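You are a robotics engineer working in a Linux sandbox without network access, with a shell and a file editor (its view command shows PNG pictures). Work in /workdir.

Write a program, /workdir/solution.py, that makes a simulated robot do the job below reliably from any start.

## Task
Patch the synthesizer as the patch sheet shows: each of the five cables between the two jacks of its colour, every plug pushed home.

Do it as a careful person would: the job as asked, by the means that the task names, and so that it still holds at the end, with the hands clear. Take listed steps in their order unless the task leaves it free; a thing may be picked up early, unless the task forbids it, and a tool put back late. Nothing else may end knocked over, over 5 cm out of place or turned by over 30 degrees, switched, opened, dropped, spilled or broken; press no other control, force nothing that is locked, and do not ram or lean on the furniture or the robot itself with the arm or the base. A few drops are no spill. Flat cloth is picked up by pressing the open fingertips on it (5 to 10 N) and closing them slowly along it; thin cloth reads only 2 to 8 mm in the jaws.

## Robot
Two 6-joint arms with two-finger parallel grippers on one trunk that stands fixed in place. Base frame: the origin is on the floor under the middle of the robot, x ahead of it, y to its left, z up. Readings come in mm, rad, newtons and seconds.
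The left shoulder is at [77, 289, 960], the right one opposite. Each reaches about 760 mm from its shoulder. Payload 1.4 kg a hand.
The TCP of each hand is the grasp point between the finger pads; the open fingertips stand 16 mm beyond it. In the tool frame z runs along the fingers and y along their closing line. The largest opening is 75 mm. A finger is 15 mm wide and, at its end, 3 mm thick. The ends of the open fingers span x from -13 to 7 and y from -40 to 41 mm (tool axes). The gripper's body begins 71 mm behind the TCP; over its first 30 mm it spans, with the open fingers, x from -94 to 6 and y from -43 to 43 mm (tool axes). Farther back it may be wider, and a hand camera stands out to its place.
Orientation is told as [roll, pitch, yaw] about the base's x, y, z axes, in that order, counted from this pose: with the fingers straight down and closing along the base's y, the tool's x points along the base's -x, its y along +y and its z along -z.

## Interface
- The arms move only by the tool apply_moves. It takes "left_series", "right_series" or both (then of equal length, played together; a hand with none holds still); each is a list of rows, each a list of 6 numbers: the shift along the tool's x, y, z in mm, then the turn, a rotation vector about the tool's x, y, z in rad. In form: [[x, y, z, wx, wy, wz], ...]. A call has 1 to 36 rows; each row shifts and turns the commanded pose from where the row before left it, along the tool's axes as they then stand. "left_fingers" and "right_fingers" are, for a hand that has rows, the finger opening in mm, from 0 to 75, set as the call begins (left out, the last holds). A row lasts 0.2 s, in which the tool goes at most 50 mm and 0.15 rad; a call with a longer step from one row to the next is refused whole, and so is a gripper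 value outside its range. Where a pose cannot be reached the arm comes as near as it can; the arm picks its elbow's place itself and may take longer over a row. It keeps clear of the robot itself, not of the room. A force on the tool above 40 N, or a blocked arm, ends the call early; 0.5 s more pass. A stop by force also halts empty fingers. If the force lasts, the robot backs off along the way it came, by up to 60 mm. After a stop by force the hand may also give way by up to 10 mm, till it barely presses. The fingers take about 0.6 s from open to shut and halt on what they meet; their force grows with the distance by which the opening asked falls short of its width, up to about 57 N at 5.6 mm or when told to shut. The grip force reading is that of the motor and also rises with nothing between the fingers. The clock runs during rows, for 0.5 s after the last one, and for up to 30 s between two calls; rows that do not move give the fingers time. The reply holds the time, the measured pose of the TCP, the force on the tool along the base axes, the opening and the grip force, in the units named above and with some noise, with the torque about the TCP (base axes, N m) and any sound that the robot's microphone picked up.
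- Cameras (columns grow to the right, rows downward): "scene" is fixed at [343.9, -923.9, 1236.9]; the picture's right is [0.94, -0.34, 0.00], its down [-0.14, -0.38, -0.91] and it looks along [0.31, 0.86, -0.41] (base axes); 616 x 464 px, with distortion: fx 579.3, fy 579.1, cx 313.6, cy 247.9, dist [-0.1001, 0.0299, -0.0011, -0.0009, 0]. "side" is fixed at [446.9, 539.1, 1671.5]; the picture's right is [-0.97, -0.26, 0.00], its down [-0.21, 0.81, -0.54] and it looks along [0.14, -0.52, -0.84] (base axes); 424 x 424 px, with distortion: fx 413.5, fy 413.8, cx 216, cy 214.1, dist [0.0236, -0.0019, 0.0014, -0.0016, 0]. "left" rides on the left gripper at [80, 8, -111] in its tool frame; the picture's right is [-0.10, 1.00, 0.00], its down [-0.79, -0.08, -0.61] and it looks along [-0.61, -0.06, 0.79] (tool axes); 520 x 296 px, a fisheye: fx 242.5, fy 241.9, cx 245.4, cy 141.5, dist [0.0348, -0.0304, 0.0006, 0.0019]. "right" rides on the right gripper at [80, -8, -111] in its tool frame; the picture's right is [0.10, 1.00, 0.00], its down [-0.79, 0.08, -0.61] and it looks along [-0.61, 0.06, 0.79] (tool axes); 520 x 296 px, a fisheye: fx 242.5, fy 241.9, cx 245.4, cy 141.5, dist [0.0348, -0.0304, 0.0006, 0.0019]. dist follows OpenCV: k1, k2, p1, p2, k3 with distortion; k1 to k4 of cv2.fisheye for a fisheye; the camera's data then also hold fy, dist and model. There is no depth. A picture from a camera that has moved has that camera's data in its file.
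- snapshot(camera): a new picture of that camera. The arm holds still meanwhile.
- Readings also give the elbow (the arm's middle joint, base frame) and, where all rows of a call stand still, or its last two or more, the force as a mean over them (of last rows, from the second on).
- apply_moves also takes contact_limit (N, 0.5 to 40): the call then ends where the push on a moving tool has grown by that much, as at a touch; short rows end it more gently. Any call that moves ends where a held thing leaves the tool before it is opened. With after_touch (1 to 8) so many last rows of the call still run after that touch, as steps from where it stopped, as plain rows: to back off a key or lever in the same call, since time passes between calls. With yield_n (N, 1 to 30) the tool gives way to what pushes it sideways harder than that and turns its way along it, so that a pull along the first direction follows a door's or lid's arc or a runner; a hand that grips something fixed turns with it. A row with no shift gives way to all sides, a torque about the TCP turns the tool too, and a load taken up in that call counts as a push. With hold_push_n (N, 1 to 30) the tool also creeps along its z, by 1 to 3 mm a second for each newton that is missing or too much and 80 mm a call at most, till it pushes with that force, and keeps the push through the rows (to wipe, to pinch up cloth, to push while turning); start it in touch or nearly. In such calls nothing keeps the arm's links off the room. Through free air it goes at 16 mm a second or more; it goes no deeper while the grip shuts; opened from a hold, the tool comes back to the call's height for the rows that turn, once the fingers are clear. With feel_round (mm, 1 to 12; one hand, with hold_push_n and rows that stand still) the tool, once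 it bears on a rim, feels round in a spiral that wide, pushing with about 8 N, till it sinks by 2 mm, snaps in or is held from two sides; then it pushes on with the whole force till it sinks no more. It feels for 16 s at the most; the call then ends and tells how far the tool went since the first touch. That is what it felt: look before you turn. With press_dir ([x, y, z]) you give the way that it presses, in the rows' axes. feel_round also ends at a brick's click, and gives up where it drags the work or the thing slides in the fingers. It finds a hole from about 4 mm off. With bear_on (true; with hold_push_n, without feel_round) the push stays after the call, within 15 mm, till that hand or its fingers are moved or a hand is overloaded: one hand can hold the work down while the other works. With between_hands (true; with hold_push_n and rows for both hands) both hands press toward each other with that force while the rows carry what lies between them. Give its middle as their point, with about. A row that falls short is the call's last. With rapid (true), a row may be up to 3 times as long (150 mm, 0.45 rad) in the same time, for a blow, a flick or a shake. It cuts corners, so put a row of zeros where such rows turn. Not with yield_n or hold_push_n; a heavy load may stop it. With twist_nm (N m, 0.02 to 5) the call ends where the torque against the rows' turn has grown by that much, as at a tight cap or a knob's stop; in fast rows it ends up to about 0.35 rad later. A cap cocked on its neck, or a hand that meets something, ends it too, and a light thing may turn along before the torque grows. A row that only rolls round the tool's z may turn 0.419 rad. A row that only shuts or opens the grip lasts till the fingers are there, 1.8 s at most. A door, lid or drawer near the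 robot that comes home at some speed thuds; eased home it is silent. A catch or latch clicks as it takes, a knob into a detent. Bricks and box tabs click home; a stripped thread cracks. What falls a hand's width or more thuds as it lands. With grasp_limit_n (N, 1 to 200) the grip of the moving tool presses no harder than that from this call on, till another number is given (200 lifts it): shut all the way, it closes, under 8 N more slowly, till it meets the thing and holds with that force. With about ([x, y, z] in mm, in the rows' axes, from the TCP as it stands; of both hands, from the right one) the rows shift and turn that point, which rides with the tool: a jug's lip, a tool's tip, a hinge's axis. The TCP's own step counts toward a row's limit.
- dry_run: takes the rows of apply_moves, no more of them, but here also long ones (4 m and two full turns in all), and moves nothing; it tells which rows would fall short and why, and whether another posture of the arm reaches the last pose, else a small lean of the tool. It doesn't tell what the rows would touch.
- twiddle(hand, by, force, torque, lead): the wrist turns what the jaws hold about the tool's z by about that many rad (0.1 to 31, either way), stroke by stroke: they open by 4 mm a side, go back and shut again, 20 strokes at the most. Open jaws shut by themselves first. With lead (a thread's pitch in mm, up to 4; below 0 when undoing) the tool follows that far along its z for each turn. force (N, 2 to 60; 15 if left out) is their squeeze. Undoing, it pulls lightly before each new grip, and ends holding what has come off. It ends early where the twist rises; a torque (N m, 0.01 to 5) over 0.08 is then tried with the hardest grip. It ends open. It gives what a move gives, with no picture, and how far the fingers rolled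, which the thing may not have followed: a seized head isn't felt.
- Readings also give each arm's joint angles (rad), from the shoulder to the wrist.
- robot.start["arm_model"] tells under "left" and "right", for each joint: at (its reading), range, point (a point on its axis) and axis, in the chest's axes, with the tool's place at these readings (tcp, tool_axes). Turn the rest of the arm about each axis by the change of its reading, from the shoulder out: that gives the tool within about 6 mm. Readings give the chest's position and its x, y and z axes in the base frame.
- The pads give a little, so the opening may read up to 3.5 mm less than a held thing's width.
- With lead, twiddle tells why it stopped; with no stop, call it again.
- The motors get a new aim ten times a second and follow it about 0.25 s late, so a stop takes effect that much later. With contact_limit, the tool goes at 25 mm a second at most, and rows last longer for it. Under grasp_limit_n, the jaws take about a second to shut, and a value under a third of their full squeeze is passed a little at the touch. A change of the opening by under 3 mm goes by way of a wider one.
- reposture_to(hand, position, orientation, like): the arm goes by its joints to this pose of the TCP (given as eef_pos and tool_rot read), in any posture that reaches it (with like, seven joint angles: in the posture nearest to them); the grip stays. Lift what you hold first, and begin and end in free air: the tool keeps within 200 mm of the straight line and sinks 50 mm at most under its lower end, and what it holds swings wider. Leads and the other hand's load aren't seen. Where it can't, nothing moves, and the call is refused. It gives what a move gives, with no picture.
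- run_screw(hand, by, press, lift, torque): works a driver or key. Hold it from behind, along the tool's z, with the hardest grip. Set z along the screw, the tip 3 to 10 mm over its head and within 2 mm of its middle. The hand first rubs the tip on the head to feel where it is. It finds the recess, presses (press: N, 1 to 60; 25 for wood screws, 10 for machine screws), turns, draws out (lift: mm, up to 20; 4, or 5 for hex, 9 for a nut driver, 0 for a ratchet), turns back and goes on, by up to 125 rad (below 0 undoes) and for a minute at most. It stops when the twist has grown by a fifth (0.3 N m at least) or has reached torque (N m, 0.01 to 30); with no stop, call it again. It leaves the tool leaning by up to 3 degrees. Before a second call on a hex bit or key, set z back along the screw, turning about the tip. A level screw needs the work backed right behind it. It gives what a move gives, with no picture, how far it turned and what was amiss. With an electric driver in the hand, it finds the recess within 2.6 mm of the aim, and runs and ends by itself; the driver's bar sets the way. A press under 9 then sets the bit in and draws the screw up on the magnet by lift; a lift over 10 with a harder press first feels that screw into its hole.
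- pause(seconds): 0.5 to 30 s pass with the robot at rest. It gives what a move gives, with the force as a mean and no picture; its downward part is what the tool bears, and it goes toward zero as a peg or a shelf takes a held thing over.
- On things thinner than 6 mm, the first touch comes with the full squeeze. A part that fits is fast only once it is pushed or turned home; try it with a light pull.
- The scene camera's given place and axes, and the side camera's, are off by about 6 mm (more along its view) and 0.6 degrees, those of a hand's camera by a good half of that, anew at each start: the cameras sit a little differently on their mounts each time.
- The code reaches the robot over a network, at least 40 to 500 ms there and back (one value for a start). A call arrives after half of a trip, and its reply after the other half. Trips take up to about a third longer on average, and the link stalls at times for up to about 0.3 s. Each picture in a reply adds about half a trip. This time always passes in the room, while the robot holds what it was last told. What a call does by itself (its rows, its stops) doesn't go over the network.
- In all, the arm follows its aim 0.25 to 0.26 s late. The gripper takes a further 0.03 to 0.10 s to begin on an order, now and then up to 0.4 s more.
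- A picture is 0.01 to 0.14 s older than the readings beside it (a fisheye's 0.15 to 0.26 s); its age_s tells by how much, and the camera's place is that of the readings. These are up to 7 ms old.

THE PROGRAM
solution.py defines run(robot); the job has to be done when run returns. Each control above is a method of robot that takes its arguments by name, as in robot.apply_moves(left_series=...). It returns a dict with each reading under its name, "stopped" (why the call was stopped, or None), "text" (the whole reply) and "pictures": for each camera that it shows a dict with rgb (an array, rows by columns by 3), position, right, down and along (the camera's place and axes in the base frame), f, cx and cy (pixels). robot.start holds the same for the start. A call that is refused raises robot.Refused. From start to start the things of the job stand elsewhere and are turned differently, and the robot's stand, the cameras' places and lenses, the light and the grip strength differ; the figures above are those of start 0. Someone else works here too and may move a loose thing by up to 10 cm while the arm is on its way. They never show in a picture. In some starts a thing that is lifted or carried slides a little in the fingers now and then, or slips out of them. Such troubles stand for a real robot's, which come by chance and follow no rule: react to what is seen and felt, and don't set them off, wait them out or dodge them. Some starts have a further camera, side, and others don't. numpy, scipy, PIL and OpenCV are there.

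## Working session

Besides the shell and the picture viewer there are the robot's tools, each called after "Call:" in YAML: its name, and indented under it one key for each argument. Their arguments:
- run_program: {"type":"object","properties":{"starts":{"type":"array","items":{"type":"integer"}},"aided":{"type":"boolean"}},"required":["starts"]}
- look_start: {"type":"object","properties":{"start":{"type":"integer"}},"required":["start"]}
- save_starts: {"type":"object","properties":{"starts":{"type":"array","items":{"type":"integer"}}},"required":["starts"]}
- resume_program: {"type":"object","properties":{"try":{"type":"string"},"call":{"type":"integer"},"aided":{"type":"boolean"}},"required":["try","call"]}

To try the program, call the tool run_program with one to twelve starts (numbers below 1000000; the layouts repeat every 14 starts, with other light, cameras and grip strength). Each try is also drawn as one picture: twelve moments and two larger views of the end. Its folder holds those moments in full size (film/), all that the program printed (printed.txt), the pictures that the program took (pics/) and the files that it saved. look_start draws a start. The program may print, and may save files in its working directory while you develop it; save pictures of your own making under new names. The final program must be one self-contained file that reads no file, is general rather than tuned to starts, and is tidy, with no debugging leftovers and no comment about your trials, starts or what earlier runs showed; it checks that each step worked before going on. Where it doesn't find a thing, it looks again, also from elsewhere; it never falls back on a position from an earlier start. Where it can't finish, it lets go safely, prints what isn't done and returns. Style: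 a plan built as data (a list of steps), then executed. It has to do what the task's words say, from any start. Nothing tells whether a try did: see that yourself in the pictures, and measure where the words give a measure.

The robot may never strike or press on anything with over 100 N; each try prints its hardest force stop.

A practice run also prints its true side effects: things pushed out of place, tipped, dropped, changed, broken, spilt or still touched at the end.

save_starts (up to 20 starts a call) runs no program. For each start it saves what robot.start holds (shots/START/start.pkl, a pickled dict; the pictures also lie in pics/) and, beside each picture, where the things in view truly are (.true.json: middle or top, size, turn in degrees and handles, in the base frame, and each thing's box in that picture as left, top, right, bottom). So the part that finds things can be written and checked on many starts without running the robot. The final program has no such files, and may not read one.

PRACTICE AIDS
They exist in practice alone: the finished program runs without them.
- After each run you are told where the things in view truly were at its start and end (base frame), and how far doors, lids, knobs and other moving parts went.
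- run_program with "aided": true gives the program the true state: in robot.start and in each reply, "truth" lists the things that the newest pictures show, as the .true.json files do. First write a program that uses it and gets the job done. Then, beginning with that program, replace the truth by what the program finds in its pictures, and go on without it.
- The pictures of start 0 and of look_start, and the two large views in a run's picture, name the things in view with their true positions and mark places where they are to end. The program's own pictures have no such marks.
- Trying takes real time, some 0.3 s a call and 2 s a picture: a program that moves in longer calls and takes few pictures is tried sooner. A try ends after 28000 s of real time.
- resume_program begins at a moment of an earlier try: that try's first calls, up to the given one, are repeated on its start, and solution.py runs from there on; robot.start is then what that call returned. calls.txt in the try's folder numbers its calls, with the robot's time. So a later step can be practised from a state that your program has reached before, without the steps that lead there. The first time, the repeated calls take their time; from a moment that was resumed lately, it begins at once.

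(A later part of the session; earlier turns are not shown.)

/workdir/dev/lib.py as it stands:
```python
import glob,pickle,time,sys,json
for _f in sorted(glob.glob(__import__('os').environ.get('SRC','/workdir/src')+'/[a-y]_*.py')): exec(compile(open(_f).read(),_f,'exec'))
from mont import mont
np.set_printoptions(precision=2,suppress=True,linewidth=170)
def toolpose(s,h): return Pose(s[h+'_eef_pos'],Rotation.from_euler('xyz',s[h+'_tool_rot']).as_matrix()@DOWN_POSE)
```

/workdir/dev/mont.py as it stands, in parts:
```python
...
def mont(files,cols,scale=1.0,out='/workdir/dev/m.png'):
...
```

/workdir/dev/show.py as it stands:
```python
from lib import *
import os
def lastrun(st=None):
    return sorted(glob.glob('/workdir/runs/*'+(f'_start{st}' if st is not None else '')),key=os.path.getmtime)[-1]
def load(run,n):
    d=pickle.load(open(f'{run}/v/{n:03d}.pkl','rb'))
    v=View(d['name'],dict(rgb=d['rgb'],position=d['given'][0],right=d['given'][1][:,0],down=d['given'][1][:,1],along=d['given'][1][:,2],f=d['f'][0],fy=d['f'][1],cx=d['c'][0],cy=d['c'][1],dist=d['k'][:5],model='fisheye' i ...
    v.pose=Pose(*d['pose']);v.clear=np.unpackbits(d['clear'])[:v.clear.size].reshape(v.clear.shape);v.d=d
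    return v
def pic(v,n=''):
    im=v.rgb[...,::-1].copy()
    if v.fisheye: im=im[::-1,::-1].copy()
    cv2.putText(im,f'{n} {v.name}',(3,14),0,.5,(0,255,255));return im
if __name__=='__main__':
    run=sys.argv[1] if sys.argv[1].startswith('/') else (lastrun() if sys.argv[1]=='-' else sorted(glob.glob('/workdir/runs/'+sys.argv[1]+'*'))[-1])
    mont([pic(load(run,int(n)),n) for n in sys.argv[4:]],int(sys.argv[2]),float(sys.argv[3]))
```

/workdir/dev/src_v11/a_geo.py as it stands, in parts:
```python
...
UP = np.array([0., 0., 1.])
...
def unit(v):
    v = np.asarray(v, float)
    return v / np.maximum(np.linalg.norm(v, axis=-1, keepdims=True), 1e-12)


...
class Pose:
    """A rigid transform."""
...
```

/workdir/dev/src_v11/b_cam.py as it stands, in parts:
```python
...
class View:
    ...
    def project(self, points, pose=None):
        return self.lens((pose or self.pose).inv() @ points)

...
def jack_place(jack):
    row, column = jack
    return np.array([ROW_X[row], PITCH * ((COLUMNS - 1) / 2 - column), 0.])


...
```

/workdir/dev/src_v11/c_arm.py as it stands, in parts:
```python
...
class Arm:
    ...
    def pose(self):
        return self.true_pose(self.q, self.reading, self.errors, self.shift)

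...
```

Call:
run_program:
  starts: [4006,4007,4008,4009,4010,4011,4012,4013,4014,4015,4016,4017]

```text
start 4006: the program ran to its end; ended at 1390 s after 701 calls; force stops 0; side effects: none; picture: runs/029_start4006/film.png
truly, at the start (base frame, mm): red patch cable middle [579.0, 285.0, 746.0]; red patch plug middle [470.0, 307.0, 750.0], turned -90.0 degrees; red patch plug middle [470.0, 263.0, 750.0], turned -90.0 degrees; yellow patch cable middle [579.0, 190.0, 746.0]; yellow patch plug middle [470.0, 212.0, 750.0], turned -90.0 degrees; yellow patch plug middle [470.0, 168.0, 750.0], turned -90.0 degrees; green patch cable middle [579.0, -290.0, 746.0]; green patch plug middle [470.0, -268.0, 750.0], turned -90.0 degrees; green patch plug middle [470.0, -312.0, 750.0], turned -90.0 degrees; blue patch cable middle [579.0, -385.0, 746.0]; blue patch plug middle [470.0, -363.0, 750.0], turned -90.0 degrees; blue patch plug middle [470.0, -407.0, 750.0], turned -90.0 degrees; purple patch cable middle [710.0, -21.0, 746.0]; purple patch plug middle [688.0, -130.0, 750.0], turned 0.0 degrees; purple patch plug middle [732.0, -130.0, 750.0], turned 0.0 degrees; desk synthesizer middle [525.0, -50.0, 777.0], turned -90.0 degrees
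truly, at the end (base frame, mm): red patch cable middle [519.0, 51.0, 873.0]; red patch plug middle [477.0, -26.0, 808.0], turned -148.0 degrees; red patch plug middle [523.0, 22.0, 806.0], turned -82.0 degrees; yellow patch cable middle [528.0, 107.0, 893.0]; yellow patch plug middle [477.0, 70.0, 806.0], turned -150.0 degrees; yellow patch plug middle [523.0, 70.0, 807.0], turned -85.0 degrees; green patch cable middle [519.0, -101.0, 908.0]; green patch plug middle [523.0, -122.0, 807.0], turned -80.0 degrees; green patch plug middle [477.0, -74.0, 806.0], turned -69.0 degrees; blue patch cable middle [531.0, -135.0, 886.0]; blue patch plug middle [477.0, -122.0, 806.0], turned -93.0 degrees; blue patch plug middle [523.0, -74.0, 806.0], turned -67.0 degrees; purple patch cable middle [550.0, -95.0, 833.0]; purple patch plug middle [477.0, -170.0, 806.0], turned -64.0 degrees; purple patch plug middle [523.0, -26.0, 806.0], turned -83.0 degrees
a purple plug into OUT jack 3: the right arm was stopped: stopped in row 6 (right hand): the held thing left the tool; the commanded pose is now the measured one
All plugs are home.

start 4007: the program ran to its end; ended at 2012 s after 1060 calls; force stops 1, the hardest at 45 N; side effects: none; picture: runs/029_start4007/film.png
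truly, at the start (base frame, mm): red patch cable middle [578.0, 291.0, 746.0]; red patch plug middle [469.0, 314.0, 750.0], turned -90.0 degrees; red patch plug middle [469.0, 270.0, 750.0], turned -90.0 degrees; yellow patch cable middle [578.0, 196.0, 746.0]; yellow patch plug middle [469.0, 219.0, 750.0], turned -90.0 degrees; yellow patch plug middle [469.0, 175.0, 750.0], turned -90.0 degrees; green patch cable middle [575.0, -283.0, 746.0]; green patch plug middle [466.0, -261.0, 750.0], turned -90.0 degrees; green patch plug middle [466.0, -305.0, 750.0], turned -90.0 degrees; blue patch cable middle [574.0, -379.0, 746.0]; blue patch plug middle [466.0, -356.0, 750.0], turned -90.0 degrees; blue patch plug middle [466.0, -400.0, 750.0], turned -90.0 degrees; purple patch cable middle [708.0, -16.0, 746.0]; purple patch plug middle [685.0, -125.0, 750.0], turned 0.0 degrees; purple patch plug middle [729.0, -125.0, 750.0], turned 0.0 degrees; desk synthesizer middle [522.0, -44.0, 777.0], turned -90.0 degrees
truly, at the end (base frame, mm): red patch cable middle [513.0, 12.0, 907.0]; red patch plug middle [475.0, -19.0, 806.0], turned -119.0 degrees; red patch plug middle [521.0, 28.0, 806.0], turned -97.0 degrees; yellow patch cable middle [540.0, 120.0, 868.0]; yellow patch plug middle [475.0, 77.0, 806.0], turned -153.0 degrees; yellow patch plug middle [521.0, 76.0, 806.0], turned -96.0 degrees; green patch cable middle [497.0, -148.0, 872.0]; green patch plug middle [519.0, -116.0, 807.0], turned -88.0 degrees; green patch plug middle [474.0, -68.0, 806.0], turned -54.0 degrees; blue patch cable middle [541.0, -126.0, 876.0]; blue patch plug middle [474.0, -115.0, 806.0], turned -102.0 degrees; blue patch plug middle [520.0, -68.0, 806.0], turned -63.0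 degrees; purple patch cable middle [499.0, -107.0, 873.0]; purple patch plug middle [520.0, -20.0, 806.0], turned -159.0 degrees; purple patch plug middle [473.0, -163.0, 806.0], turned -172.0 degrees
a purple plug into OUT jack 3: no hand gets at a purple plug
a purple plug into OUT jack 3: no hand gets at a purple plug
a purple plug into OUT jack 3: the plug's body is not in the jaws (they read 0.0 mm)
All plugs are home.

start 4008: the program ran to its end; ended at 1600 s after 786 calls; force stops 0; side effects: none; picture: runs/029_start4008/film.png
truly, at the start (base frame, mm): red patch cable middle [572.0, 288.0, 746.0]; red patch plug middle [464.0, 308.0, 750.0], turned -89.0 degrees; red patch plug middle [464.0, 264.0, 750.0], turned -89.0 degrees; yellow patch cable middle [574.0, 193.0, 746.0]; yellow patch plug middle [465.0, 213.0, 750.0], turned -89.0 degrees; yellow patch plug middle [465.0, 169.0, 750.0], turned -89.0 degrees; green patch cable middle [581.0, -287.0, 746.0]; green patch plug middle [471.0, -267.0, 750.0], turned -89.0 degrees; green patch plug middle [472.0, -311.0, 750.0], turned -89.0 degrees; blue patch cable middle [582.0, -382.0, 746.0]; blue patch plug middle [473.0, -362.0, 750.0], turned -89.0 degrees; blue patch plug middle [473.0, -406.0, 750.0], turned -89.0 degrees; purple patch cable middle [708.0, -17.0, 746.0]; purple patch plug middle [687.0, -126.0, 750.0], turned 1.0 degrees; purple patch plug middle [731.0, -125.0, 750.0], turned 1.0 degrees; desk synthesizer middle [523.0, -48.0, 777.0], turned -89.0 degrees
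truly, at the end (base frame, mm): red patch cable middle [511.0, 8.0, 909.0]; red patch plug middle [475.0, -24.0, 806.0], turned -96.0 degrees; red patch plug middle [520.0, 24.0, 806.0], turned -88.0 degrees; yellow patch cable middle [538.0, 118.0, 866.0]; yellow patch plug middle [473.0, 72.0, 806.0], turned -139.0 degrees; yellow patch plug middle [519.0, 72.0, 806.0], turned -98.0 degrees; green patch cable middle [530.0, -118.0, 898.0]; green patch plug middle [522.0, -120.0, 806.0], turned -80.0 degrees; green patch plug middle [475.0, -73.0, 806.0], turned -79.0 degrees; blue patch cable middle [537.0, -133.0, 880.0]; blue patch plug middle [476.0, -120.0, 806.0], turned -93.0 degrees; blue patch plug middle [521.0, -72.0, 806.0], turned -68.0 degrees; purple patch cable middle [504.0, -120.0, 885.0]; purple patch plug middle [521.0, -24.0, 806.0], turned 174.0 degrees; purple patch plug middle [477.0, -169.0, 806.0], turned -69.0 degrees
a yellow plug into IN jack 1: the plug has slipped
a yellow plug into IN jack 1: the plug does not stand in its jack
All plugs are home.

start 4009: the program ran to its end; ended at 1401 s after 692 calls; force stops 0; side effects: none; picture: runs/029_start4009/film.png
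truly, at the start (base frame, mm): red patch cable middle [571.0, 288.0, 746.0]; red patch plug middle [462.0, 308.0, 750.0], turned -89.0 degrees; red patch plug middle [463.0, 264.0, 750.0], turned -89.0 degrees; yellow patch cable middle [573.0, 193.0, 746.0]; yellow patch plug middle [464.0, 213.0, 750.0], turned -89.0 degrees; yellow patch plug middle [465.0, 169.0, 750.0], turned -89.0 degrees; green patch cable middle [583.0, -286.0, 746.0]; green patch plug middle [474.0, -267.0, 750.0], turned -89.0 degrees; green patch plug middle [475.0, -311.0, 750.0], turned -89.0 degrees; blue patch cable middle [585.0, -382.0, 746.0]; blue patch plug middle [476.0, -362.0, 750.0], turned -89.0 degrees; blue patch plug middle [477.0, -406.0, 750.0], turned -89.0 degrees; purple patch cable middle [709.0, -15.0, 746.0]; purple patch plug middle [689.0, -125.0, 750.0], turned 1.0 degrees; purple patch plug middle [733.0, -124.0, 750.0], turned 1.0 degrees; desk synthesizer middle [524.0, -48.0, 777.0], turned -89.0 degrees
truly, at the end (base frame, mm): red patch cable middle [510.0, 15.0, 908.0]; red patch plug middle [476.0, -25.0, 806.0], turned -78.0 degrees; red patch plug middle [520.0, 24.0, 807.0], turned -85.0 degrees; yellow patch cable middle [534.0, 122.0, 862.0]; yellow patch plug middle [473.0, 71.0, 806.0], turned -150.0 degrees; yellow patch plug middle [519.0, 72.0, 806.0], turned -81.0 degrees; green patch cable middle [502.0, -149.0, 879.0]; green patch plug middle [523.0, -120.0, 806.0], turned -101.0 degrees; green patch plug middle [476.0, -73.0, 806.0], turned -53.0 degrees; blue patch cable middle [547.0, -129.0, 870.0]; blue patch plug middle [478.0, -121.0, 806.0], turned -86.0 degrees; blue patch plug middle [522.0, -72.0, 806.0], turned -74.0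 degrees; purple patch cable middle [543.0, -111.0, 871.0]; purple patch plug middle [479.0, -169.0, 806.0], turned -73.0 degrees; purple patch plug middle [521.0, -24.0, 806.0], turned -53.0 degrees
All plugs are home.

start 4010: the program ran to its end; ended at 1158 s after 681 calls; force stops 0; side effects: none; picture: runs/029_start4010/film.png
truly, at the start (base frame, mm): red patch cable middle [578.0, 249.0, 746.0]; red patch plug middle [469.0, 269.0, 750.0], turned -89.0 degrees; red patch plug middle [470.0, 225.0, 750.0], turned -89.0 degrees; yellow patch cable middle [580.0, 154.0, 746.0]; yellow patch plug middle [470.0, 174.0, 750.0], turned -89.0 degrees; yellow patch plug middle [471.0, 130.0, 750.0], turned -89.0 degrees; green patch cable middle [589.0, -325.0, 746.0]; green patch plug middle [479.0, -306.0, 750.0], turned -89.0 degrees; green patch plug middle [480.0, -350.0, 750.0], turned -89.0 degrees; blue patch cable middle [590.0, -421.0, 746.0]; blue patch plug middle [481.0, -401.0, 750.0], turned -89.0 degrees; blue patch plug middle [482.0, -445.0, 750.0], turned -89.0 degrees; purple patch cable middle [715.0, -55.0, 746.0]; purple patch plug middle [695.0, -164.0, 750.0], turned 1.0 degrees; purple patch plug middle [739.0, -163.0, 750.0], turned 1.0 degrees; desk synthesizer middle [530.0, -87.0, 777.0], turned -89.0 degrees
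truly, at the end (base frame, mm): red patch cable middle [514.0, -27.0, 909.0]; red patch plug middle [482.0, -64.0, 806.0], turned -79.0 degrees; red patch plug middle [526.0, -15.0, 806.0], turned -82.0 degrees; yellow patch cable middle [539.0, 83.0, 870.0]; yellow patch plug middle [480.0, 32.0, 806.0], turned -121.0 degrees; yellow patch plug middle [526.0, 33.0, 806.0], turned -86.0 degrees; green patch cable middle [525.0, -139.0, 908.0]; green patch plug middle [529.0, -159.0, 807.0], turned -83.0 degrees; green patch plug middle [482.0, -112.0, 806.0], turned -68.0 degrees; blue patch cable middle [542.0, -180.0, 870.0]; blue patch plug middle [483.0, -160.0, 806.0], turned -100.0 degrees; blue patch plug middle [528.0, -111.0, 807.0], turned -68.0 degrees; purple patch cable middle [549.0, -136.0, 839.0]; purple patch plug middle [484.0, -208.0, 806.0], turned -103.0 degrees; purple patch plug middle [527.0, -63.0, 806.0], turned -43.0 degrees
All plugs are home.

start 4011: the program ran to its end; ended at 1831 s after 956 calls; force stops 0; side effects: none; picture: runs/029_start4011/film.png
truly, at the start (base frame, mm): red patch cable middle [579.0, 285.0, 746.0]; red patch plug middle [470.0, 307.0, 750.0], turned -90.0 degrees; red patch plug middle [470.0, 263.0, 750.0], turned -90.0 degrees; yellow patch cable middle [579.0, 190.0, 746.0]; yellow patch plug middle [470.0, 212.0, 750.0], turned -90.0 degrees; yellow patch plug middle [470.0, 168.0, 750.0], turned -90.0 degrees; green patch cable middle [579.0, -290.0, 746.0]; green patch plug middle [470.0, -268.0, 750.0], turned -90.0 degrees; green patch plug middle [470.0, -312.0, 750.0], turned -90.0 degrees; blue patch cable middle [579.0, -385.0, 746.0]; blue patch plug middle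 [470.0, -363.0, 750.0], turned -90.0 degrees; blue patch plug middle [470.0, -407.0, 750.0], turned -90.0 degrees; purple patch cable middle [710.0, -21.0, 746.0]; purple patch plug middle [688.0, -130.0, 750.0], turned 0.0 degrees; purple patch plug middle [732.0, -130.0, 750.0], turned 0.0 degrees; desk synthesizer middle [525.0, -50.0, 777.0], turned -90.0 degrees
truly, at the end (base frame, mm): red patch cable middle [512.0, 3.0, 909.0]; red patch plug middle [477.0, -26.0, 806.0], turned -93.0 degrees; red patch plug middle [523.0, 22.0, 807.0], turned -99.0 degrees; yellow patch cable middle [538.0, 120.0, 862.0]; yellow patch plug middle [477.0, 70.0, 806.0], turned -154.0 degrees; yellow patch plug middle [523.0, 70.0, 808.0], turned -80.0 degrees; green patch cable middle [500.0, -155.0, 869.0]; green patch plug middle [523.0, -122.0, 807.0], turned -88.0 degrees; green patch plug middle [477.0, -74.0, 806.0], turned -50.0 degrees; blue patch cable middle [547.0, -131.0, 868.0]; blue patch plug middle [477.0, -122.0, 806.0], turned -82.0 degrees; blue patch plug middle [523.0, -74.0, 807.0], turned -68.0 degrees; purple patch cable middle [543.0, -116.0, 870.0]; purple patch plug middle [477.0, -170.0, 806.0], turned -86.0 degrees; purple patch plug middle [523.0, -26.0, 806.0], turned -46.0 degrees
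a yellow plug into OUT jack 1: the plug has slipped
a yellow plug into OUT jack 1: the plug does not stand in its jack
a yellow plug into OUT jack 1: the plug has slipped
a yellow plug into OUT jack 1: the plug does not stand in its jack
All plugs are home.

start 4012: the simulator could not run this start; take another

start 4013: the program ran to its end; ended at 1105 s after 626 calls; force stops 0; side effects: none; picture: runs/029_start4013/film.png
truly, at the start (base frame, mm): red patch cable middle [577.0, 288.0, 746.0]; red patch plug middle [468.0, 309.0, 750.0], turned -89.0 degrees; red patch plug middle [469.0, 265.0, 750.0], turned -89.0 degrees; yellow patch cable middle [579.0, 193.0, 746.0]; yellow patch plug middle [469.0, 213.0, 750.0], turned -89.0 degrees; yellow patch plug middle [470.0, 170.0, 750.0], turned -89.0 degrees; green patch cable middle [585.0, -286.0, 746.0]; green patch plug middle [476.0, -266.0, 750.0], turned -89.0 degrees; green patch plug middle [477.0, -310.0, 750.0], turned -89.0 degrees; blue patch cable middle [587.0, -382.0, 746.0]; blue patch plug middle [478.0, -361.0, 750.0], turned -89.0 degrees; blue patch plug middle [478.0, -405.0, 750.0], turned -89.0 degrees; purple patch cable middle [713.0, -16.0, 746.0]; purple patch plug middle [692.0, -125.0, 750.0], turned 1.0 degrees; purple patch plug middle [736.0, -125.0, 750.0], turned 1.0 degrees; desk synthesizer middle [528.0, -48.0, 777.0], turned -89.0 degrees
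truly, at the end (base frame, mm): red patch cable middle [520.0, 24.0, 903.0]; red patch plug middle [479.0, -24.0, 806.0], turned -102.0 degrees; red patch plug middle [525.0, 24.0, 807.0], turned -91.0 degrees; yellow patch cable middle [514.0, 55.0, 907.0]; yellow patch plug middle [478.0, 72.0, 806.0], turned -152.0 degrees; yellow patch plug middle [524.0, 72.0, 806.0], turned -95.0 degrees; green patch cable middle [513.0, -152.0, 869.0]; green patch plug middle [527.0, -120.0, 806.0], turned -82.0 degrees; green patch plug middle [480.0, -73.0, 806.0], turned -51.0 degrees; blue patch cable middle [550.0, -128.0, 874.0]; blue patch plug middle [481.0, -120.0, 806.0], turned -97.0 degrees; blue patch plug middle [526.0, -72.0, 806.0], turned -56.0 degrees; purple patch cable middle [542.0, -113.0, 878.0]; purple patch plug middle [482.0, -168.0, 806.0], turned -102.0 degrees; purple patch plug middle [526.0, -24.0, 806.0], turned -65.0 degrees
All plugs are home.

start 4014: the program ran to its end; ended at 1689 s after 828 calls; force stops 0; side effects: none; picture: runs/029_start4014/film.png
truly, at the start (base frame, mm): red patch cable middle [562.0, 394.0, 746.0]; red patch plug middle [452.0, 409.0, 750.0], turned -87.0 degrees; red patch plug middle [455.0, 365.0, 750.0], turned -87.0 degrees; yellow patch cable middle [567.0, 299.0, 746.0]; yellow patch plug middle [457.0, 315.0, 750.0], turned -87.0 degrees; yellow patch plug middle [460.0, 271.0, 750.0], turned -87.0 degrees; green patch cable middle [595.0, -180.0, 746.0]; green patch plug middle [485.0, -165.0, 750.0], turned -87.0 degrees; green patch plug middle [488.0, -209.0, 750.0], turned -87.0 degrees; blue patch cable middle [601.0, -275.0, 746.0]; blue patch plug middle [491.0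, -259.0, 750.0], turned -87.0 degrees; blue patch plug middle [493.0, -303.0, 750.0], turned -87.0 degrees; purple patch cable middle [711.0, 96.0, 746.0]; purple patch plug middle [695.0, -14.0, 750.0], turned 3.0 degrees; purple patch plug middle [739.0, -12.0, 750.0], turned 3.0 degrees; desk synthesizer middle [528.0, 56.0, 777.0], turned -87.0 degrees
truly, at the end (base frame, mm): red patch cable middle [515.0, 116.0, 906.0]; red patch plug middle [478.0, 77.0, 806.0], turned -122.0 degrees; red patch plug middle [521.0, 128.0, 806.0], turned -77.0 degrees; yellow patch cable middle [555.0, 170.0, 832.0]; yellow patch plug middle [473.0, 173.0, 806.0], turned -131.0 degrees; yellow patch plug middle [518.0, 176.0, 808.0], turned 137.0 degrees; green patch cable middle [494.0, -35.0, 890.0]; green patch plug middle [530.0, -16.0, 806.0], turned -100.0 degrees; green patch plug middle [481.0, 29.0, 807.0], turned -45.0 degrees; blue patch cable middle [548.0, -21.0, 884.0]; blue patch plug middle [484.0, -18.0, 806.0], turned -89.0 degrees; blue patch plug middle [527.0, 32.0, 807.0], turned -49.0 degrees; purple patch cable middle [488.0, -13.0, 885.0]; purple patch plug middle [524.0, 80.0, 807.0], turned 154.0 degrees; purple patch plug middle [487.0, -66.0, 806.0], turned 10.0 degrees
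the purple cable out from behind the synthesizer: the left arm was stopped: stopped in row 1 (left hand): the held thing left the tool; the commanded pose is now the measured one
a purple plug into OUT jack 3: the plug's body is not in the jaws (they read 0.0 mm)
a yellow plug into OUT jack 1: the plug has slipped
a yellow plug into OUT jack 1: the plug does not stand in its jack
All plugs are home.

start 4015: the program ran to its end; ended at 1248 s after 662 calls; force stops 0; side effects: none; picture: runs/029_start4015/film.png
truly, at the start (base frame, mm): red patch cable middle [579.0, 185.0, 746.0]; red patch plug middle [470.0, 207.0, 750.0], turned -90.0 degrees; red patch plug middle [470.0, 163.0, 750.0], turned -90.0 degrees; yellow patch cable middle [579.0, 90.0, 746.0]; yellow patch plug middle [470.0, 112.0, 750.0], turned -90.0 degrees; yellow patch plug middle [470.0, 68.0, 750.0], turned -90.0 degrees; green patch cable middle [579.0, -390.0, 746.0]; green patch plug middle [470.0, -368.0, 750.0], turned -90.0 degrees; green patch plug middle [470.0, -412.0, 750.0], turned -90.0 degrees; blue patch cable middle [579.0, -485.0, 746.0]; blue patch plug middle [470.0, -463.0, 750.0], turned -90.0 degrees; blue patch plug middle [470.0, -507.0, 750.0], turned -90.0 degrees; purple patch cable middle [710.0, -121.0, 746.0]; purple patch plug middle [688.0, -230.0, 750.0], turned 0.0 degrees; purple patch plug middle [732.0, -230.0, 750.0], turned 0.0 degrees; desk synthesizer middle [525.0, -150.0, 777.0], turned -90.0 degrees
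truly, at the end (base frame, mm): red patch cable middle [508.0, -83.0, 907.0]; red patch plug middle [477.0, -126.0, 806.0], turned -83.0 degrees; red patch plug middle [523.0, -78.0, 806.0], turned -75.0 degrees; yellow patch cable middle [538.0, 19.0, 868.0]; yellow patch plug middle [477.0, -30.0, 807.0], turned -135.0 degrees; yellow patch plug middle [523.0, -30.0, 806.0], turned -80.0 degrees; green patch cable middle [491.0, -245.0, 887.0]; green patch plug middle [523.0, -222.0, 806.0], turned -101.0 degrees; green patch plug middle [477.0, -174.0, 806.0], turned -63.0 degrees; blue patch cable middle [547.0, -232.0, 865.0]; blue patch plug middle [477.0, -222.0, 806.0], turned -71.0 degrees; blue patch plug middle [523.0, -174.0, 806.0], turned -66.0 degrees; purple patch cable middle [551.0, -202.0, 870.0]; purple patch plug middle [477.0, -270.0, 806.0], turned -86.0 degrees; purple patch plug middle [523.0, -126.0, 806.0], turned -64.0 degrees; desk synthesizer middle [525.0, -150.0, 777.0], turned -90.0 degrees
All plugs are home.

start 4016: the program ran to its end; ended at 2504 s after 1314 calls; force stops 0; side effects: none; picture: runs/029_start4016/film.png
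truly, at the start (base frame, mm): red patch cable middle [269.0, 182.0, 746.0]; red patch plug middle [176.0, 121.0, 750.0], turned -45.0 degrees; red patch plug middle [207.0, 90.0, 750.0], turned -45.0 degrees; yellow patch cable middle [336.0, 115.0, 746.0]; yellow patch plug middle [244.0, 54.0, 750.0], turned -45.0 degrees; yellow patch plug middle [275.0, 23.0, 750.0], turned -45.0 degrees; green patch cable middle [675.0, -224.0, 746.0]; green patch plug middle [583.0, -285.0, 750.0], turned -45.0 degrees; green patch plug middle [614.0, -317.0, 750.0], turned -45.0 degrees; blue patch cable middle [742.0, -291.0, 746.0]; blue patch plug middle [650.0, -353.0, 750.0], turned -45.0 degrees; blue patch plug middle [681.0, -384.0, 750.0], turned -45.0 degrees; purple patch cable middle [578.0, 59.0, 746.0]; purple patch plug middle [639.0, -34.0, 750.0], turned 45.0 degrees; purple patch plug middle [671.0, -3.0, 750.0], turned 45.0 degrees; desk synthesizer middle [468.0, -92.0, 777.0], turned -45.0 degrees
truly, at the end (base frame, mm): red patch cable middle [369.0, -41.0, 865.0]; red patch plug middle [352.0, -128.0, 806.0], turned -49.0 degrees; red patch plug middle [388.0, -73.0, 806.0], turned -76.0 degrees; yellow patch cable middle [378.0, 31.0, 858.0]; yellow patch plug middle [334.0, -34.0, 807.0], turned -118.0 degrees; yellow patch plug middle [379.0, -26.0, 807.0], turned -74.0 degrees; green patch cable middle [429.0, -160.0, 871.0]; green patch plug middle [361.0, -176.0, 806.0], turned -165.0 degrees; green patch plug middle [415.0, -214.0, 806.0], turned 82.0 degrees; blue patch cable middle [424.0, -153.0, 820.0]; blue patch plug middle [370.0, -223.0, 806.0], turned -64.0 degrees; blue patch plug middle [406.0, -167.0, 806.0], turned -68.0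 degrees; purple patch cable middle [421.0, -184.0, 821.0]; purple patch plug middle [379.0, -270.0, 806.0], turned -20.0 degrees; purple patch plug middle [397.0, -120.0, 806.0], turned -168.0 degrees; teal band t-shirt middle [448.0, 478.0, 771.0], its own corners (two of the hem, then the upper outer ends) [[391.0, 423.0, 737.0], [435.0, 481.0, 737.0], [546.0, 447.0, 736.0], [350.0, 499.0, 736.0]], the middle of its top edge [515.0, 528.0, 740.0], 19% lying open
a green plug into OUT jack 5: the left arm finds no free way
a purple plug into OUT jack 3: the plug's body is not in the jaws (they read 16.4 mm)
a purple plug into OUT jack 3: the plug does not show in the hand
a green plug into OUT jack 5: the plug does not stand in its jack
a green plug into OUT jack 5: the plug does not go home
a green plug into IN jack 4: the plug does not stand in its jack
a green plug into OUT jack 5: the plug does not go home
a green plug into IN jack 4: the plug's body is not in the jaws (they read 0.0 mm)
All plugs are home.

start 4017: the program ran to its end; ended at 1697 s after 909 calls; force stops 0; side effects: none; picture: runs/029_start4017/film.png
truly, at the start (base frame, mm): red patch cable middle [579.0, 285.0, 746.0]; red patch plug middle [470.0, 307.0, 750.0], turned -90.0 degrees; red patch plug middle [470.0, 263.0, 750.0], turned -90.0 degrees; yellow patch cable middle [579.0, 190.0, 746.0]; yellow patch plug middle [470.0, 212.0, 750.0], turned -90.0 degrees; yellow patch plug middle [470.0, 168.0, 750.0], turned -90.0 degrees; green patch cable middle [579.0, -290.0, 746.0]; green patch plug middle [470.0, -268.0, 750.0], turned -90.0 degrees; green patch plug middle [470.0, -312.0, 750.0], turned -90.0 degrees; blue patch cable middle [579.0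, -385.0, 746.0]; blue patch plug middle [470.0, -363.0, 750.0], turned -90.0 degrees; blue patch plug middle [470.0, -407.0, 750.0], turned -90.0 degrees; purple patch cable middle [710.0, -21.0, 746.0]; purple patch plug middle [688.0, -130.0, 750.0], turned 0.0 degrees; purple patch plug middle [732.0, -130.0, 750.0], turned 0.0 degrees; desk synthesizer middle [525.0, -50.0, 777.0], turned -90.0 degrees
truly, at the end (base frame, mm): red patch cable middle [501.0, -45.0, 855.0]; red patch plug middle [523.0, 22.0, 806.0], turned -37.0 degrees; red patch plug middle [477.0, -26.0, 806.0], turned -45.0 degrees; yellow patch cable middle [537.0, 119.0, 868.0]; yellow patch plug middle [477.0, 70.0, 807.0], turned -145.0 degrees; yellow patch plug middle [522.0, 70.0, 806.0], turned -85.0 degrees; green patch cable middle [520.0, -150.0, 873.0]; green patch plug middle [523.0, -122.0, 806.0], turned -82.0 degrees; green patch plug middle [477.0, -74.0, 806.0], turned -78.0 degrees; blue patch cable middle [538.0, -137.0, 879.0]; blue patch plug middle [477.0, -122.0, 806.0], turned -102.0 degrees; blue patch plug middle [523.0, -74.0, 807.0], turned -69.0 degrees; purple patch cable middle [493.0, -106.0, 883.0]; purple patch plug middle [523.0, -26.0, 806.0], turned -176.0 degrees; purple patch plug middle [477.0, -170.0, 807.0], turned -99.0 degrees
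a purple plug into OUT jack 3: the plug's body is not in the jaws (they read 6.2 mm)
a red plug into OUT jack 2: the plug's body is not in the jaws (they read 0.0 mm)
a red plug into OUT jack 2: the plug's body is not in the jaws (they read 0.0 mm)
All plugs are home.
```

```bash
cd /workdir && for r in 4006 4011 4014; do echo "=== $r"; grep -nE "=====|TROUBLE|^push|regrip|heard|^gap|POPPED|REVIEWED|enter tip|SWEEP|DRAPE" runs/029_start$r/log.txt | cut -c1-170 | grep -vE "^[0-9]+:gap" | awk '/=====/{p=($0~/red plug into IN/ && '$r'==4006)||($0~/yellow plug into OUT/ && '$r'!=4006)||($0~/look at all/)} p' ; done
```

```text
=== 4006
884:========= a red plug into IN jack 3
946:enter tip [ 0.1  1.5 -7.5] [0.2 0.4 2.8]
949:push 5 tip [  1.2   2.7 -11.1] [-6.2  1.5  5.8] 0
956:regrip 0 [ 2.4 -0.4  0.3] 10.8
958:push 5 tip [  4.6   2.9 -11.5] [-3.9  2.5  7.3] 0
959:   TEXT ['heard: snap']
961:push 8 tip [  3.6   2.6 -15.8] [-1.1 -1.1  8.7] 1
967:========= a look at all plugs
1000:REVIEWED [] {('IN', 0): np.float64(-0.10176223214637048), ('IN', 2): np.float64(1.4871192651016827), ('IN', 3): np.float64(-0.2070551052539713), ('IN', 4): np.float6
=== 4011
664:========= a yellow plug into OUT jack 1
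711:enter tip [ 0.7  1.  -3.7] [-7.   1.4 11. ]
713:enter tip [ 4.  -2.7 -3.6] [ 4.3 -2.4  0.6]
715:enter tip [ 3.   0.1 -3.8] [-1.7  0.1  5.9]
717:enter tip [ 2.7  0.3 -5.2] [ 1.  -1.4  3.7]
720:push 5 tip [ 2.7  1.1 -6.7] [-2.6  1.2  8.5] 0
722:push 8 tip [ 2.2  1.5 -7.5] [-0.1  1.3 10.4] 0
729:regrip 0 [ 0.7 -1.7  0.2] 0.0
735:regrip 6 [-0.4 -0.7 -0.8] 0.8
736:TROUBLE the plug has slipped 
743:========= a yellow plug into OUT jack 1
757:TROUBLE the plug does not stand in its jack 
760:========= a yellow plug into OUT jack 1
860:enter tip [ 0.  -0.3 -4.2] [-3.1  0.3  7.9]
862:enter tip [ 1.8  0.1 -4.6] [-3.5  1.1  6.2]
864:enter tip [ 1.8 -0.5 -5.4] [-0.7  0.4  5.6]
867:push 5 tip [ 2.1  0.8 -6.5] [-3.1 -0.4  7.8] 0
869:push 8 tip [ 1.5  0.7 -7.8] [-1.9  1.3 12.2] 0
871:push 11 tip [  1.1   0.2 -10.2] [-0.9  1.5 13.7] 0
873:push 14 tip [  1.4   1.3 -11.6] [-0.8  0.8 15.2] 0
875:push 17 tip [ -0.1   2.7 -14.4] [-0.1  0.  17.7] 0
882:regrip 0 [-0.3 -0.1  0. ] 10.8
884:push 5 tip [ 3.5 -1.1 -8.5] [ 1.5 -0.9  4.3] 0
886:push 8 tip [  3.6  -1.4 -10.1] [ 3.2 -1.4  7.5] 0
888:push 11 tip [  3.2  -1.4 -13. ] [ 2.3 -0.2  9. ] 0
890:push 14 tip [  3.   -1.5 -16.1] [ 5.1 -1.5 10.2] 0
892:push 17 tip [  2.7  -1.5 -21.7] [ 6.2 -2.  12. ] 0
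899:regrip 0 [ 0.4 -0.3 -0.9] 10.4
901:push 5 tip [  5.6  -2.2 -13.9] [ 1.  -0.8  6.6] 0
903:push 8 tip [  5.9  -1.9 -16.5] [ 1.8 -0.2  8.8] 0
905:push 11 tip [  5.4  -0.6 -18.6] [ 2.9 -0.2  9. ] 0
907:push 14 tip [  3.9  -0.6 -20.8] [ 7.2 -2.1  8.9] 0
909:push 17 tip [  2.3   0.4 -24.2] [ 7.3 -2.  11. ] 0
916:regrip 0 [ 0.5 -0.3  0.7] 4.6
922:regrip 6 [ 0.3 -2.2  1.1] 0.0
923:TROUBLE the plug has slipped 
929:========= a yellow plug into OUT jack 1
943:TROUBLE the plug does not stand in its jack 
946:========= a yellow plug into OUT jack 1
1002:enter tip [ 0.8 -1.1 -4.2] [ 2.7 -0.2  2.9]
1004:enter tip [ 0.4 -0.1 -6.1] [ 3.8 -1.   1.4]
1007:push 5 tip [-0.5 -0.7 -9.1] [ 5.1 -1.   2.7] 0
1014:regrip 0 [0.  1.3 0.4] 10.4
1016:push 5 tip [ -0.4   1.6 -11.2] [-1.6  0.   7.4] 0
1018:push 8 tip [ -0.9   1.9 -13.9] [-3.   0.3  9.8] 0
1019:   TEXT ['heard: snap']
1021:push 11 tip [ -2.2   2.5 -18.8] [-2.  -0.2 10. ] 1
1333:========= a look at all plugs
1384:REVIEWED [] {('IN', 0): np.float64(-0.11037630137184351), ('IN', 2): np.float64(-0.9512858667746968), ('IN', 3): np.float64(-1.9314755537582187), ('IN', 4): np.float
=== 4014
765:========= a yellow plug into OUT jack 1
822:enter tip [-0.3 -1.1 -6.3] [-0.6 -0.7  2.3]
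825:push 5 tip [-1.7 -2.1 -7.7] [ 6.5 -0.3  1. ] 0
832:regrip 0 [-1.3  0.7 -0.2] 0.0
838:regrip 6 [-1.2 -0.6 -0.6] 0.0
839:TROUBLE the plug has slipped 
845:========= a yellow plug into OUT jack 1
859:TROUBLE the plug does not stand in its jack 
862:========= a yellow plug into OUT jack 1
916:enter tip [-0.1 -1.2 -6.6] [ 0.6 -0.3  3.9]
919:push 5 tip [-1.  -1.7 -6.9] [ 5.4 -0.3 -1.2] 0
921:push 8 tip [-1.7 -2.4 -8. ] [ 4.3 -0.9  3.9] 0
923:push 11 tip [ -3.5  -2.4 -11.4] [8.  0.3 3.7] 0
925:push 14 tip [ -6.3  -1.9 -17.5] [8.6 1.2 6.6] 0
926:   TEXT ['heard: snap']
928:push 17 tip [ -7.3  -1.8 -22.2] [10.6 -1.5  7.4] 1
1201:========= a look at all plugs
1231:REVIEWED [] {('IN', 0): np.float64(0.5405761233103021), ('IN', 2): np.float64(-0.4544487984690022), ('IN', 3): np.float64(0.4967068304442819), ('IN', 4): np.float64(
```

```bash
cd /workdir && grep -h "FINGERS MET" runs/029_*/log.txt | wc -l; grep -c "FINGERS MET" runs/029_*/log.txt; for r in 4006 4011 4014; do echo "== $r"; grep -E "^gap" runs/029_start$r/log.txt | tail -14; done
```

```text
0
runs/029_start4006/log.txt:0
runs/029_start4007/log.txt:0
runs/029_start4008/log.txt:0
runs/029_start4009/log.txt:0
runs/029_start4010/log.txt:0
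runs/029_start4011/log.txt:0
runs/029_start4012/log.txt:0
runs/029_start4013/log.txt:0
runs/029_start4014/log.txt:0
runs/029_start4015/log.txt:0
runs/029_start4016/log.txt:0
runs/029_start4017/log.txt:0
== 4006
gap ('IN', 0) -0.1 evidence 1.17 of 2
gap ('IN', 2) 1.5 evidence 1.63 of 2
gap ('IN', 3) -0.2 evidence 0.82 of 2
gap ('IN', 4) -2.8 evidence 1.14 of 2
gap ('IN', 5) -1.6 evidence 0.69 of 2
gap ('IN', 5) -0.6 evidence 1.52 of 3
gap ('OUT', 0) 0.7 evidence 0.73 of 3
gap ('OUT', 1) 1.0 evidence 1.09 of 3
gap ('OUT', 2) 1.3 evidence 1.36 of 3
gap ('OUT', 3) 2.0 evidence 1.44 of 3
gap ('OUT', 4) 0.7 evidence -0.04 of 3
gap ('OUT', 4) 0.8 evidence 0.57 of 4
gap ('OUT', 4) 0.8 evidence 1.16 of 5
== 4011
gap ('IN', 4) -3.2 evidence 0.99 of 2
gap ('IN', 5) -5.0 evidence 0.30 of 2
gap ('IN', 5) -1.5 evidence 0.87 of 3
gap ('OUT', 0) 0.6 evidence 0.41 of 3
gap ('OUT', 0) 1.5 evidence 0.81 of 4
gap ('OUT', 1) 1.1 evidence 0.80 of 4
gap ('OUT', 2) 2.1 evidence 0.07 of 4
gap ('OUT', 2) 1.5 evidence 0.87 of 5
gap ('OUT', 3) 1.6 evidence 2.09 of 5
gap ('OUT', 4) 2.9 evidence 0.22 of 5
gap ('OUT', 4) 2.5 evidence 0.57 of 6
gap ('OUT', 4) 2.7 evidence 1.22 of 7
gap ('OUT', 4) 2.9 evidence 1.62 of 8
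gap ('OUT', 4) 3.0 evidence 2.22 of 9
== 4014
gap ('OUT', 0) 6.2 evidence -3.00 of 3
gap ('IN', 0) 0.5 evidence 1.23 of 2
gap ('IN', 2) -0.5 evidence 1.54 of 2
gap ('IN', 3) 0.3 evidence 0.66 of 2
gap ('IN', 3) 0.5 evidence 1.22 of 3
gap ('IN', 4) -2.7 evidence 1.69 of 3
gap ('IN', 5) -3.1 evidence 0.76 of 3
gap ('OUT', 0) 3.5 evidence 1.74 of 3
gap ('OUT', 0) 2.5 evidence 2.24 of 4
gap ('OUT', 1) 0.1 evidence 0.60 of 4
gap ('OUT', 1) 0.3 evidence 1.12 of 5
gap ('OUT', 2) 1.6 evidence 2.21 of 5
gap ('OUT', 3) 1.4 evidence 2.59 of 5
gap ('OUT', 4) 0.7 evidence 1.20 of 5
```

```bash
cd /workdir && for r in 4006 4011 4014; do echo "== $r"; awk '/a look at all/{p=1} p' runs/029_start$r/log.txt | grep -E "^\[pic" | tr '\n' ' '; echo; done; ls runs/029_start4006/film | head -20
```

```text
== 4006
[pic 108 left] [pic 109 left] [pic 110 right] [pic 111 right] [pic 112 right] 
== 4011
[pic 130 left] [pic 131 left] [pic 132 right] [pic 133 left] [pic 134 right] [pic 135 right] [pic 136 right] [pic 137 left] [pic 138 left] 
== 4014
[pic 125 left] [pic 126 left] [pic 127 left] [pic 128 left] [pic 129 left] 
00_0s.png
01_49s.png
02_88s.png
03_155s.png
04_219s.png
05_339s.png
06_466s.png
07_678s.png
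08_796s.png
09_982s.png
10_1157s.png
11_1390s.png
```

View /workdir/runs/029_start4014/film.png

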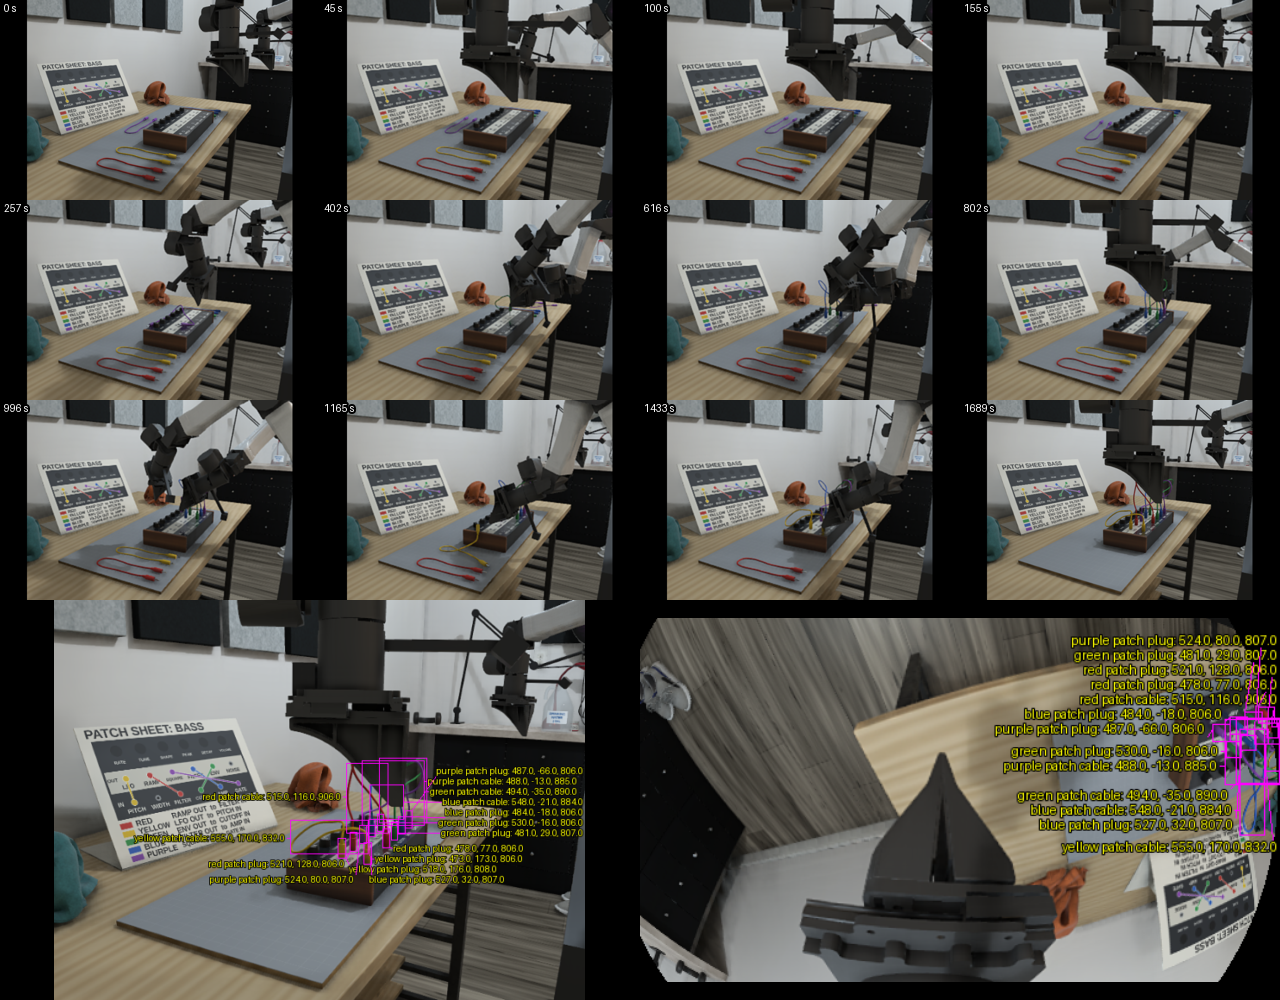

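```bash
cd /workdir/dev && cat > t8.py <<'EOF'
from show import *
ims=[]
for run,jack,ns in (('029_start4006',('IN',2),(108,109,110)),('029_start4011',('OUT',0),(130,131,133)),('029_start4014',('OUT',0),(125,127,128))):
    for n in ns:
        v=load('/workdir/runs/'+run,n);P=Pose(*v.d['panel'])
        c=P@(jack_place(jack)+[0,0,12]);al=unit(c-v.pose.p);ac=unit(np.cross(al,UP));up=np.cross(ac,al)
        s=np.arange(-45,45,.25);pts=c+s[None,:,None]*ac-s[:,None,None]*up
        u=v.project(pts).astype(np.float32)
        im=cv2.remap(v.rgb[...,::-1].copy(),u[...,0],u[...,1],cv2.INTER_CUBIC);cv2.putText(im,f'{run[-4:]} {n}',(3,14),0,.5,(0,255,255));ims.append(im)
mont(ims,3,1)
EOF
python t8.py
```

```text
(no output)
```

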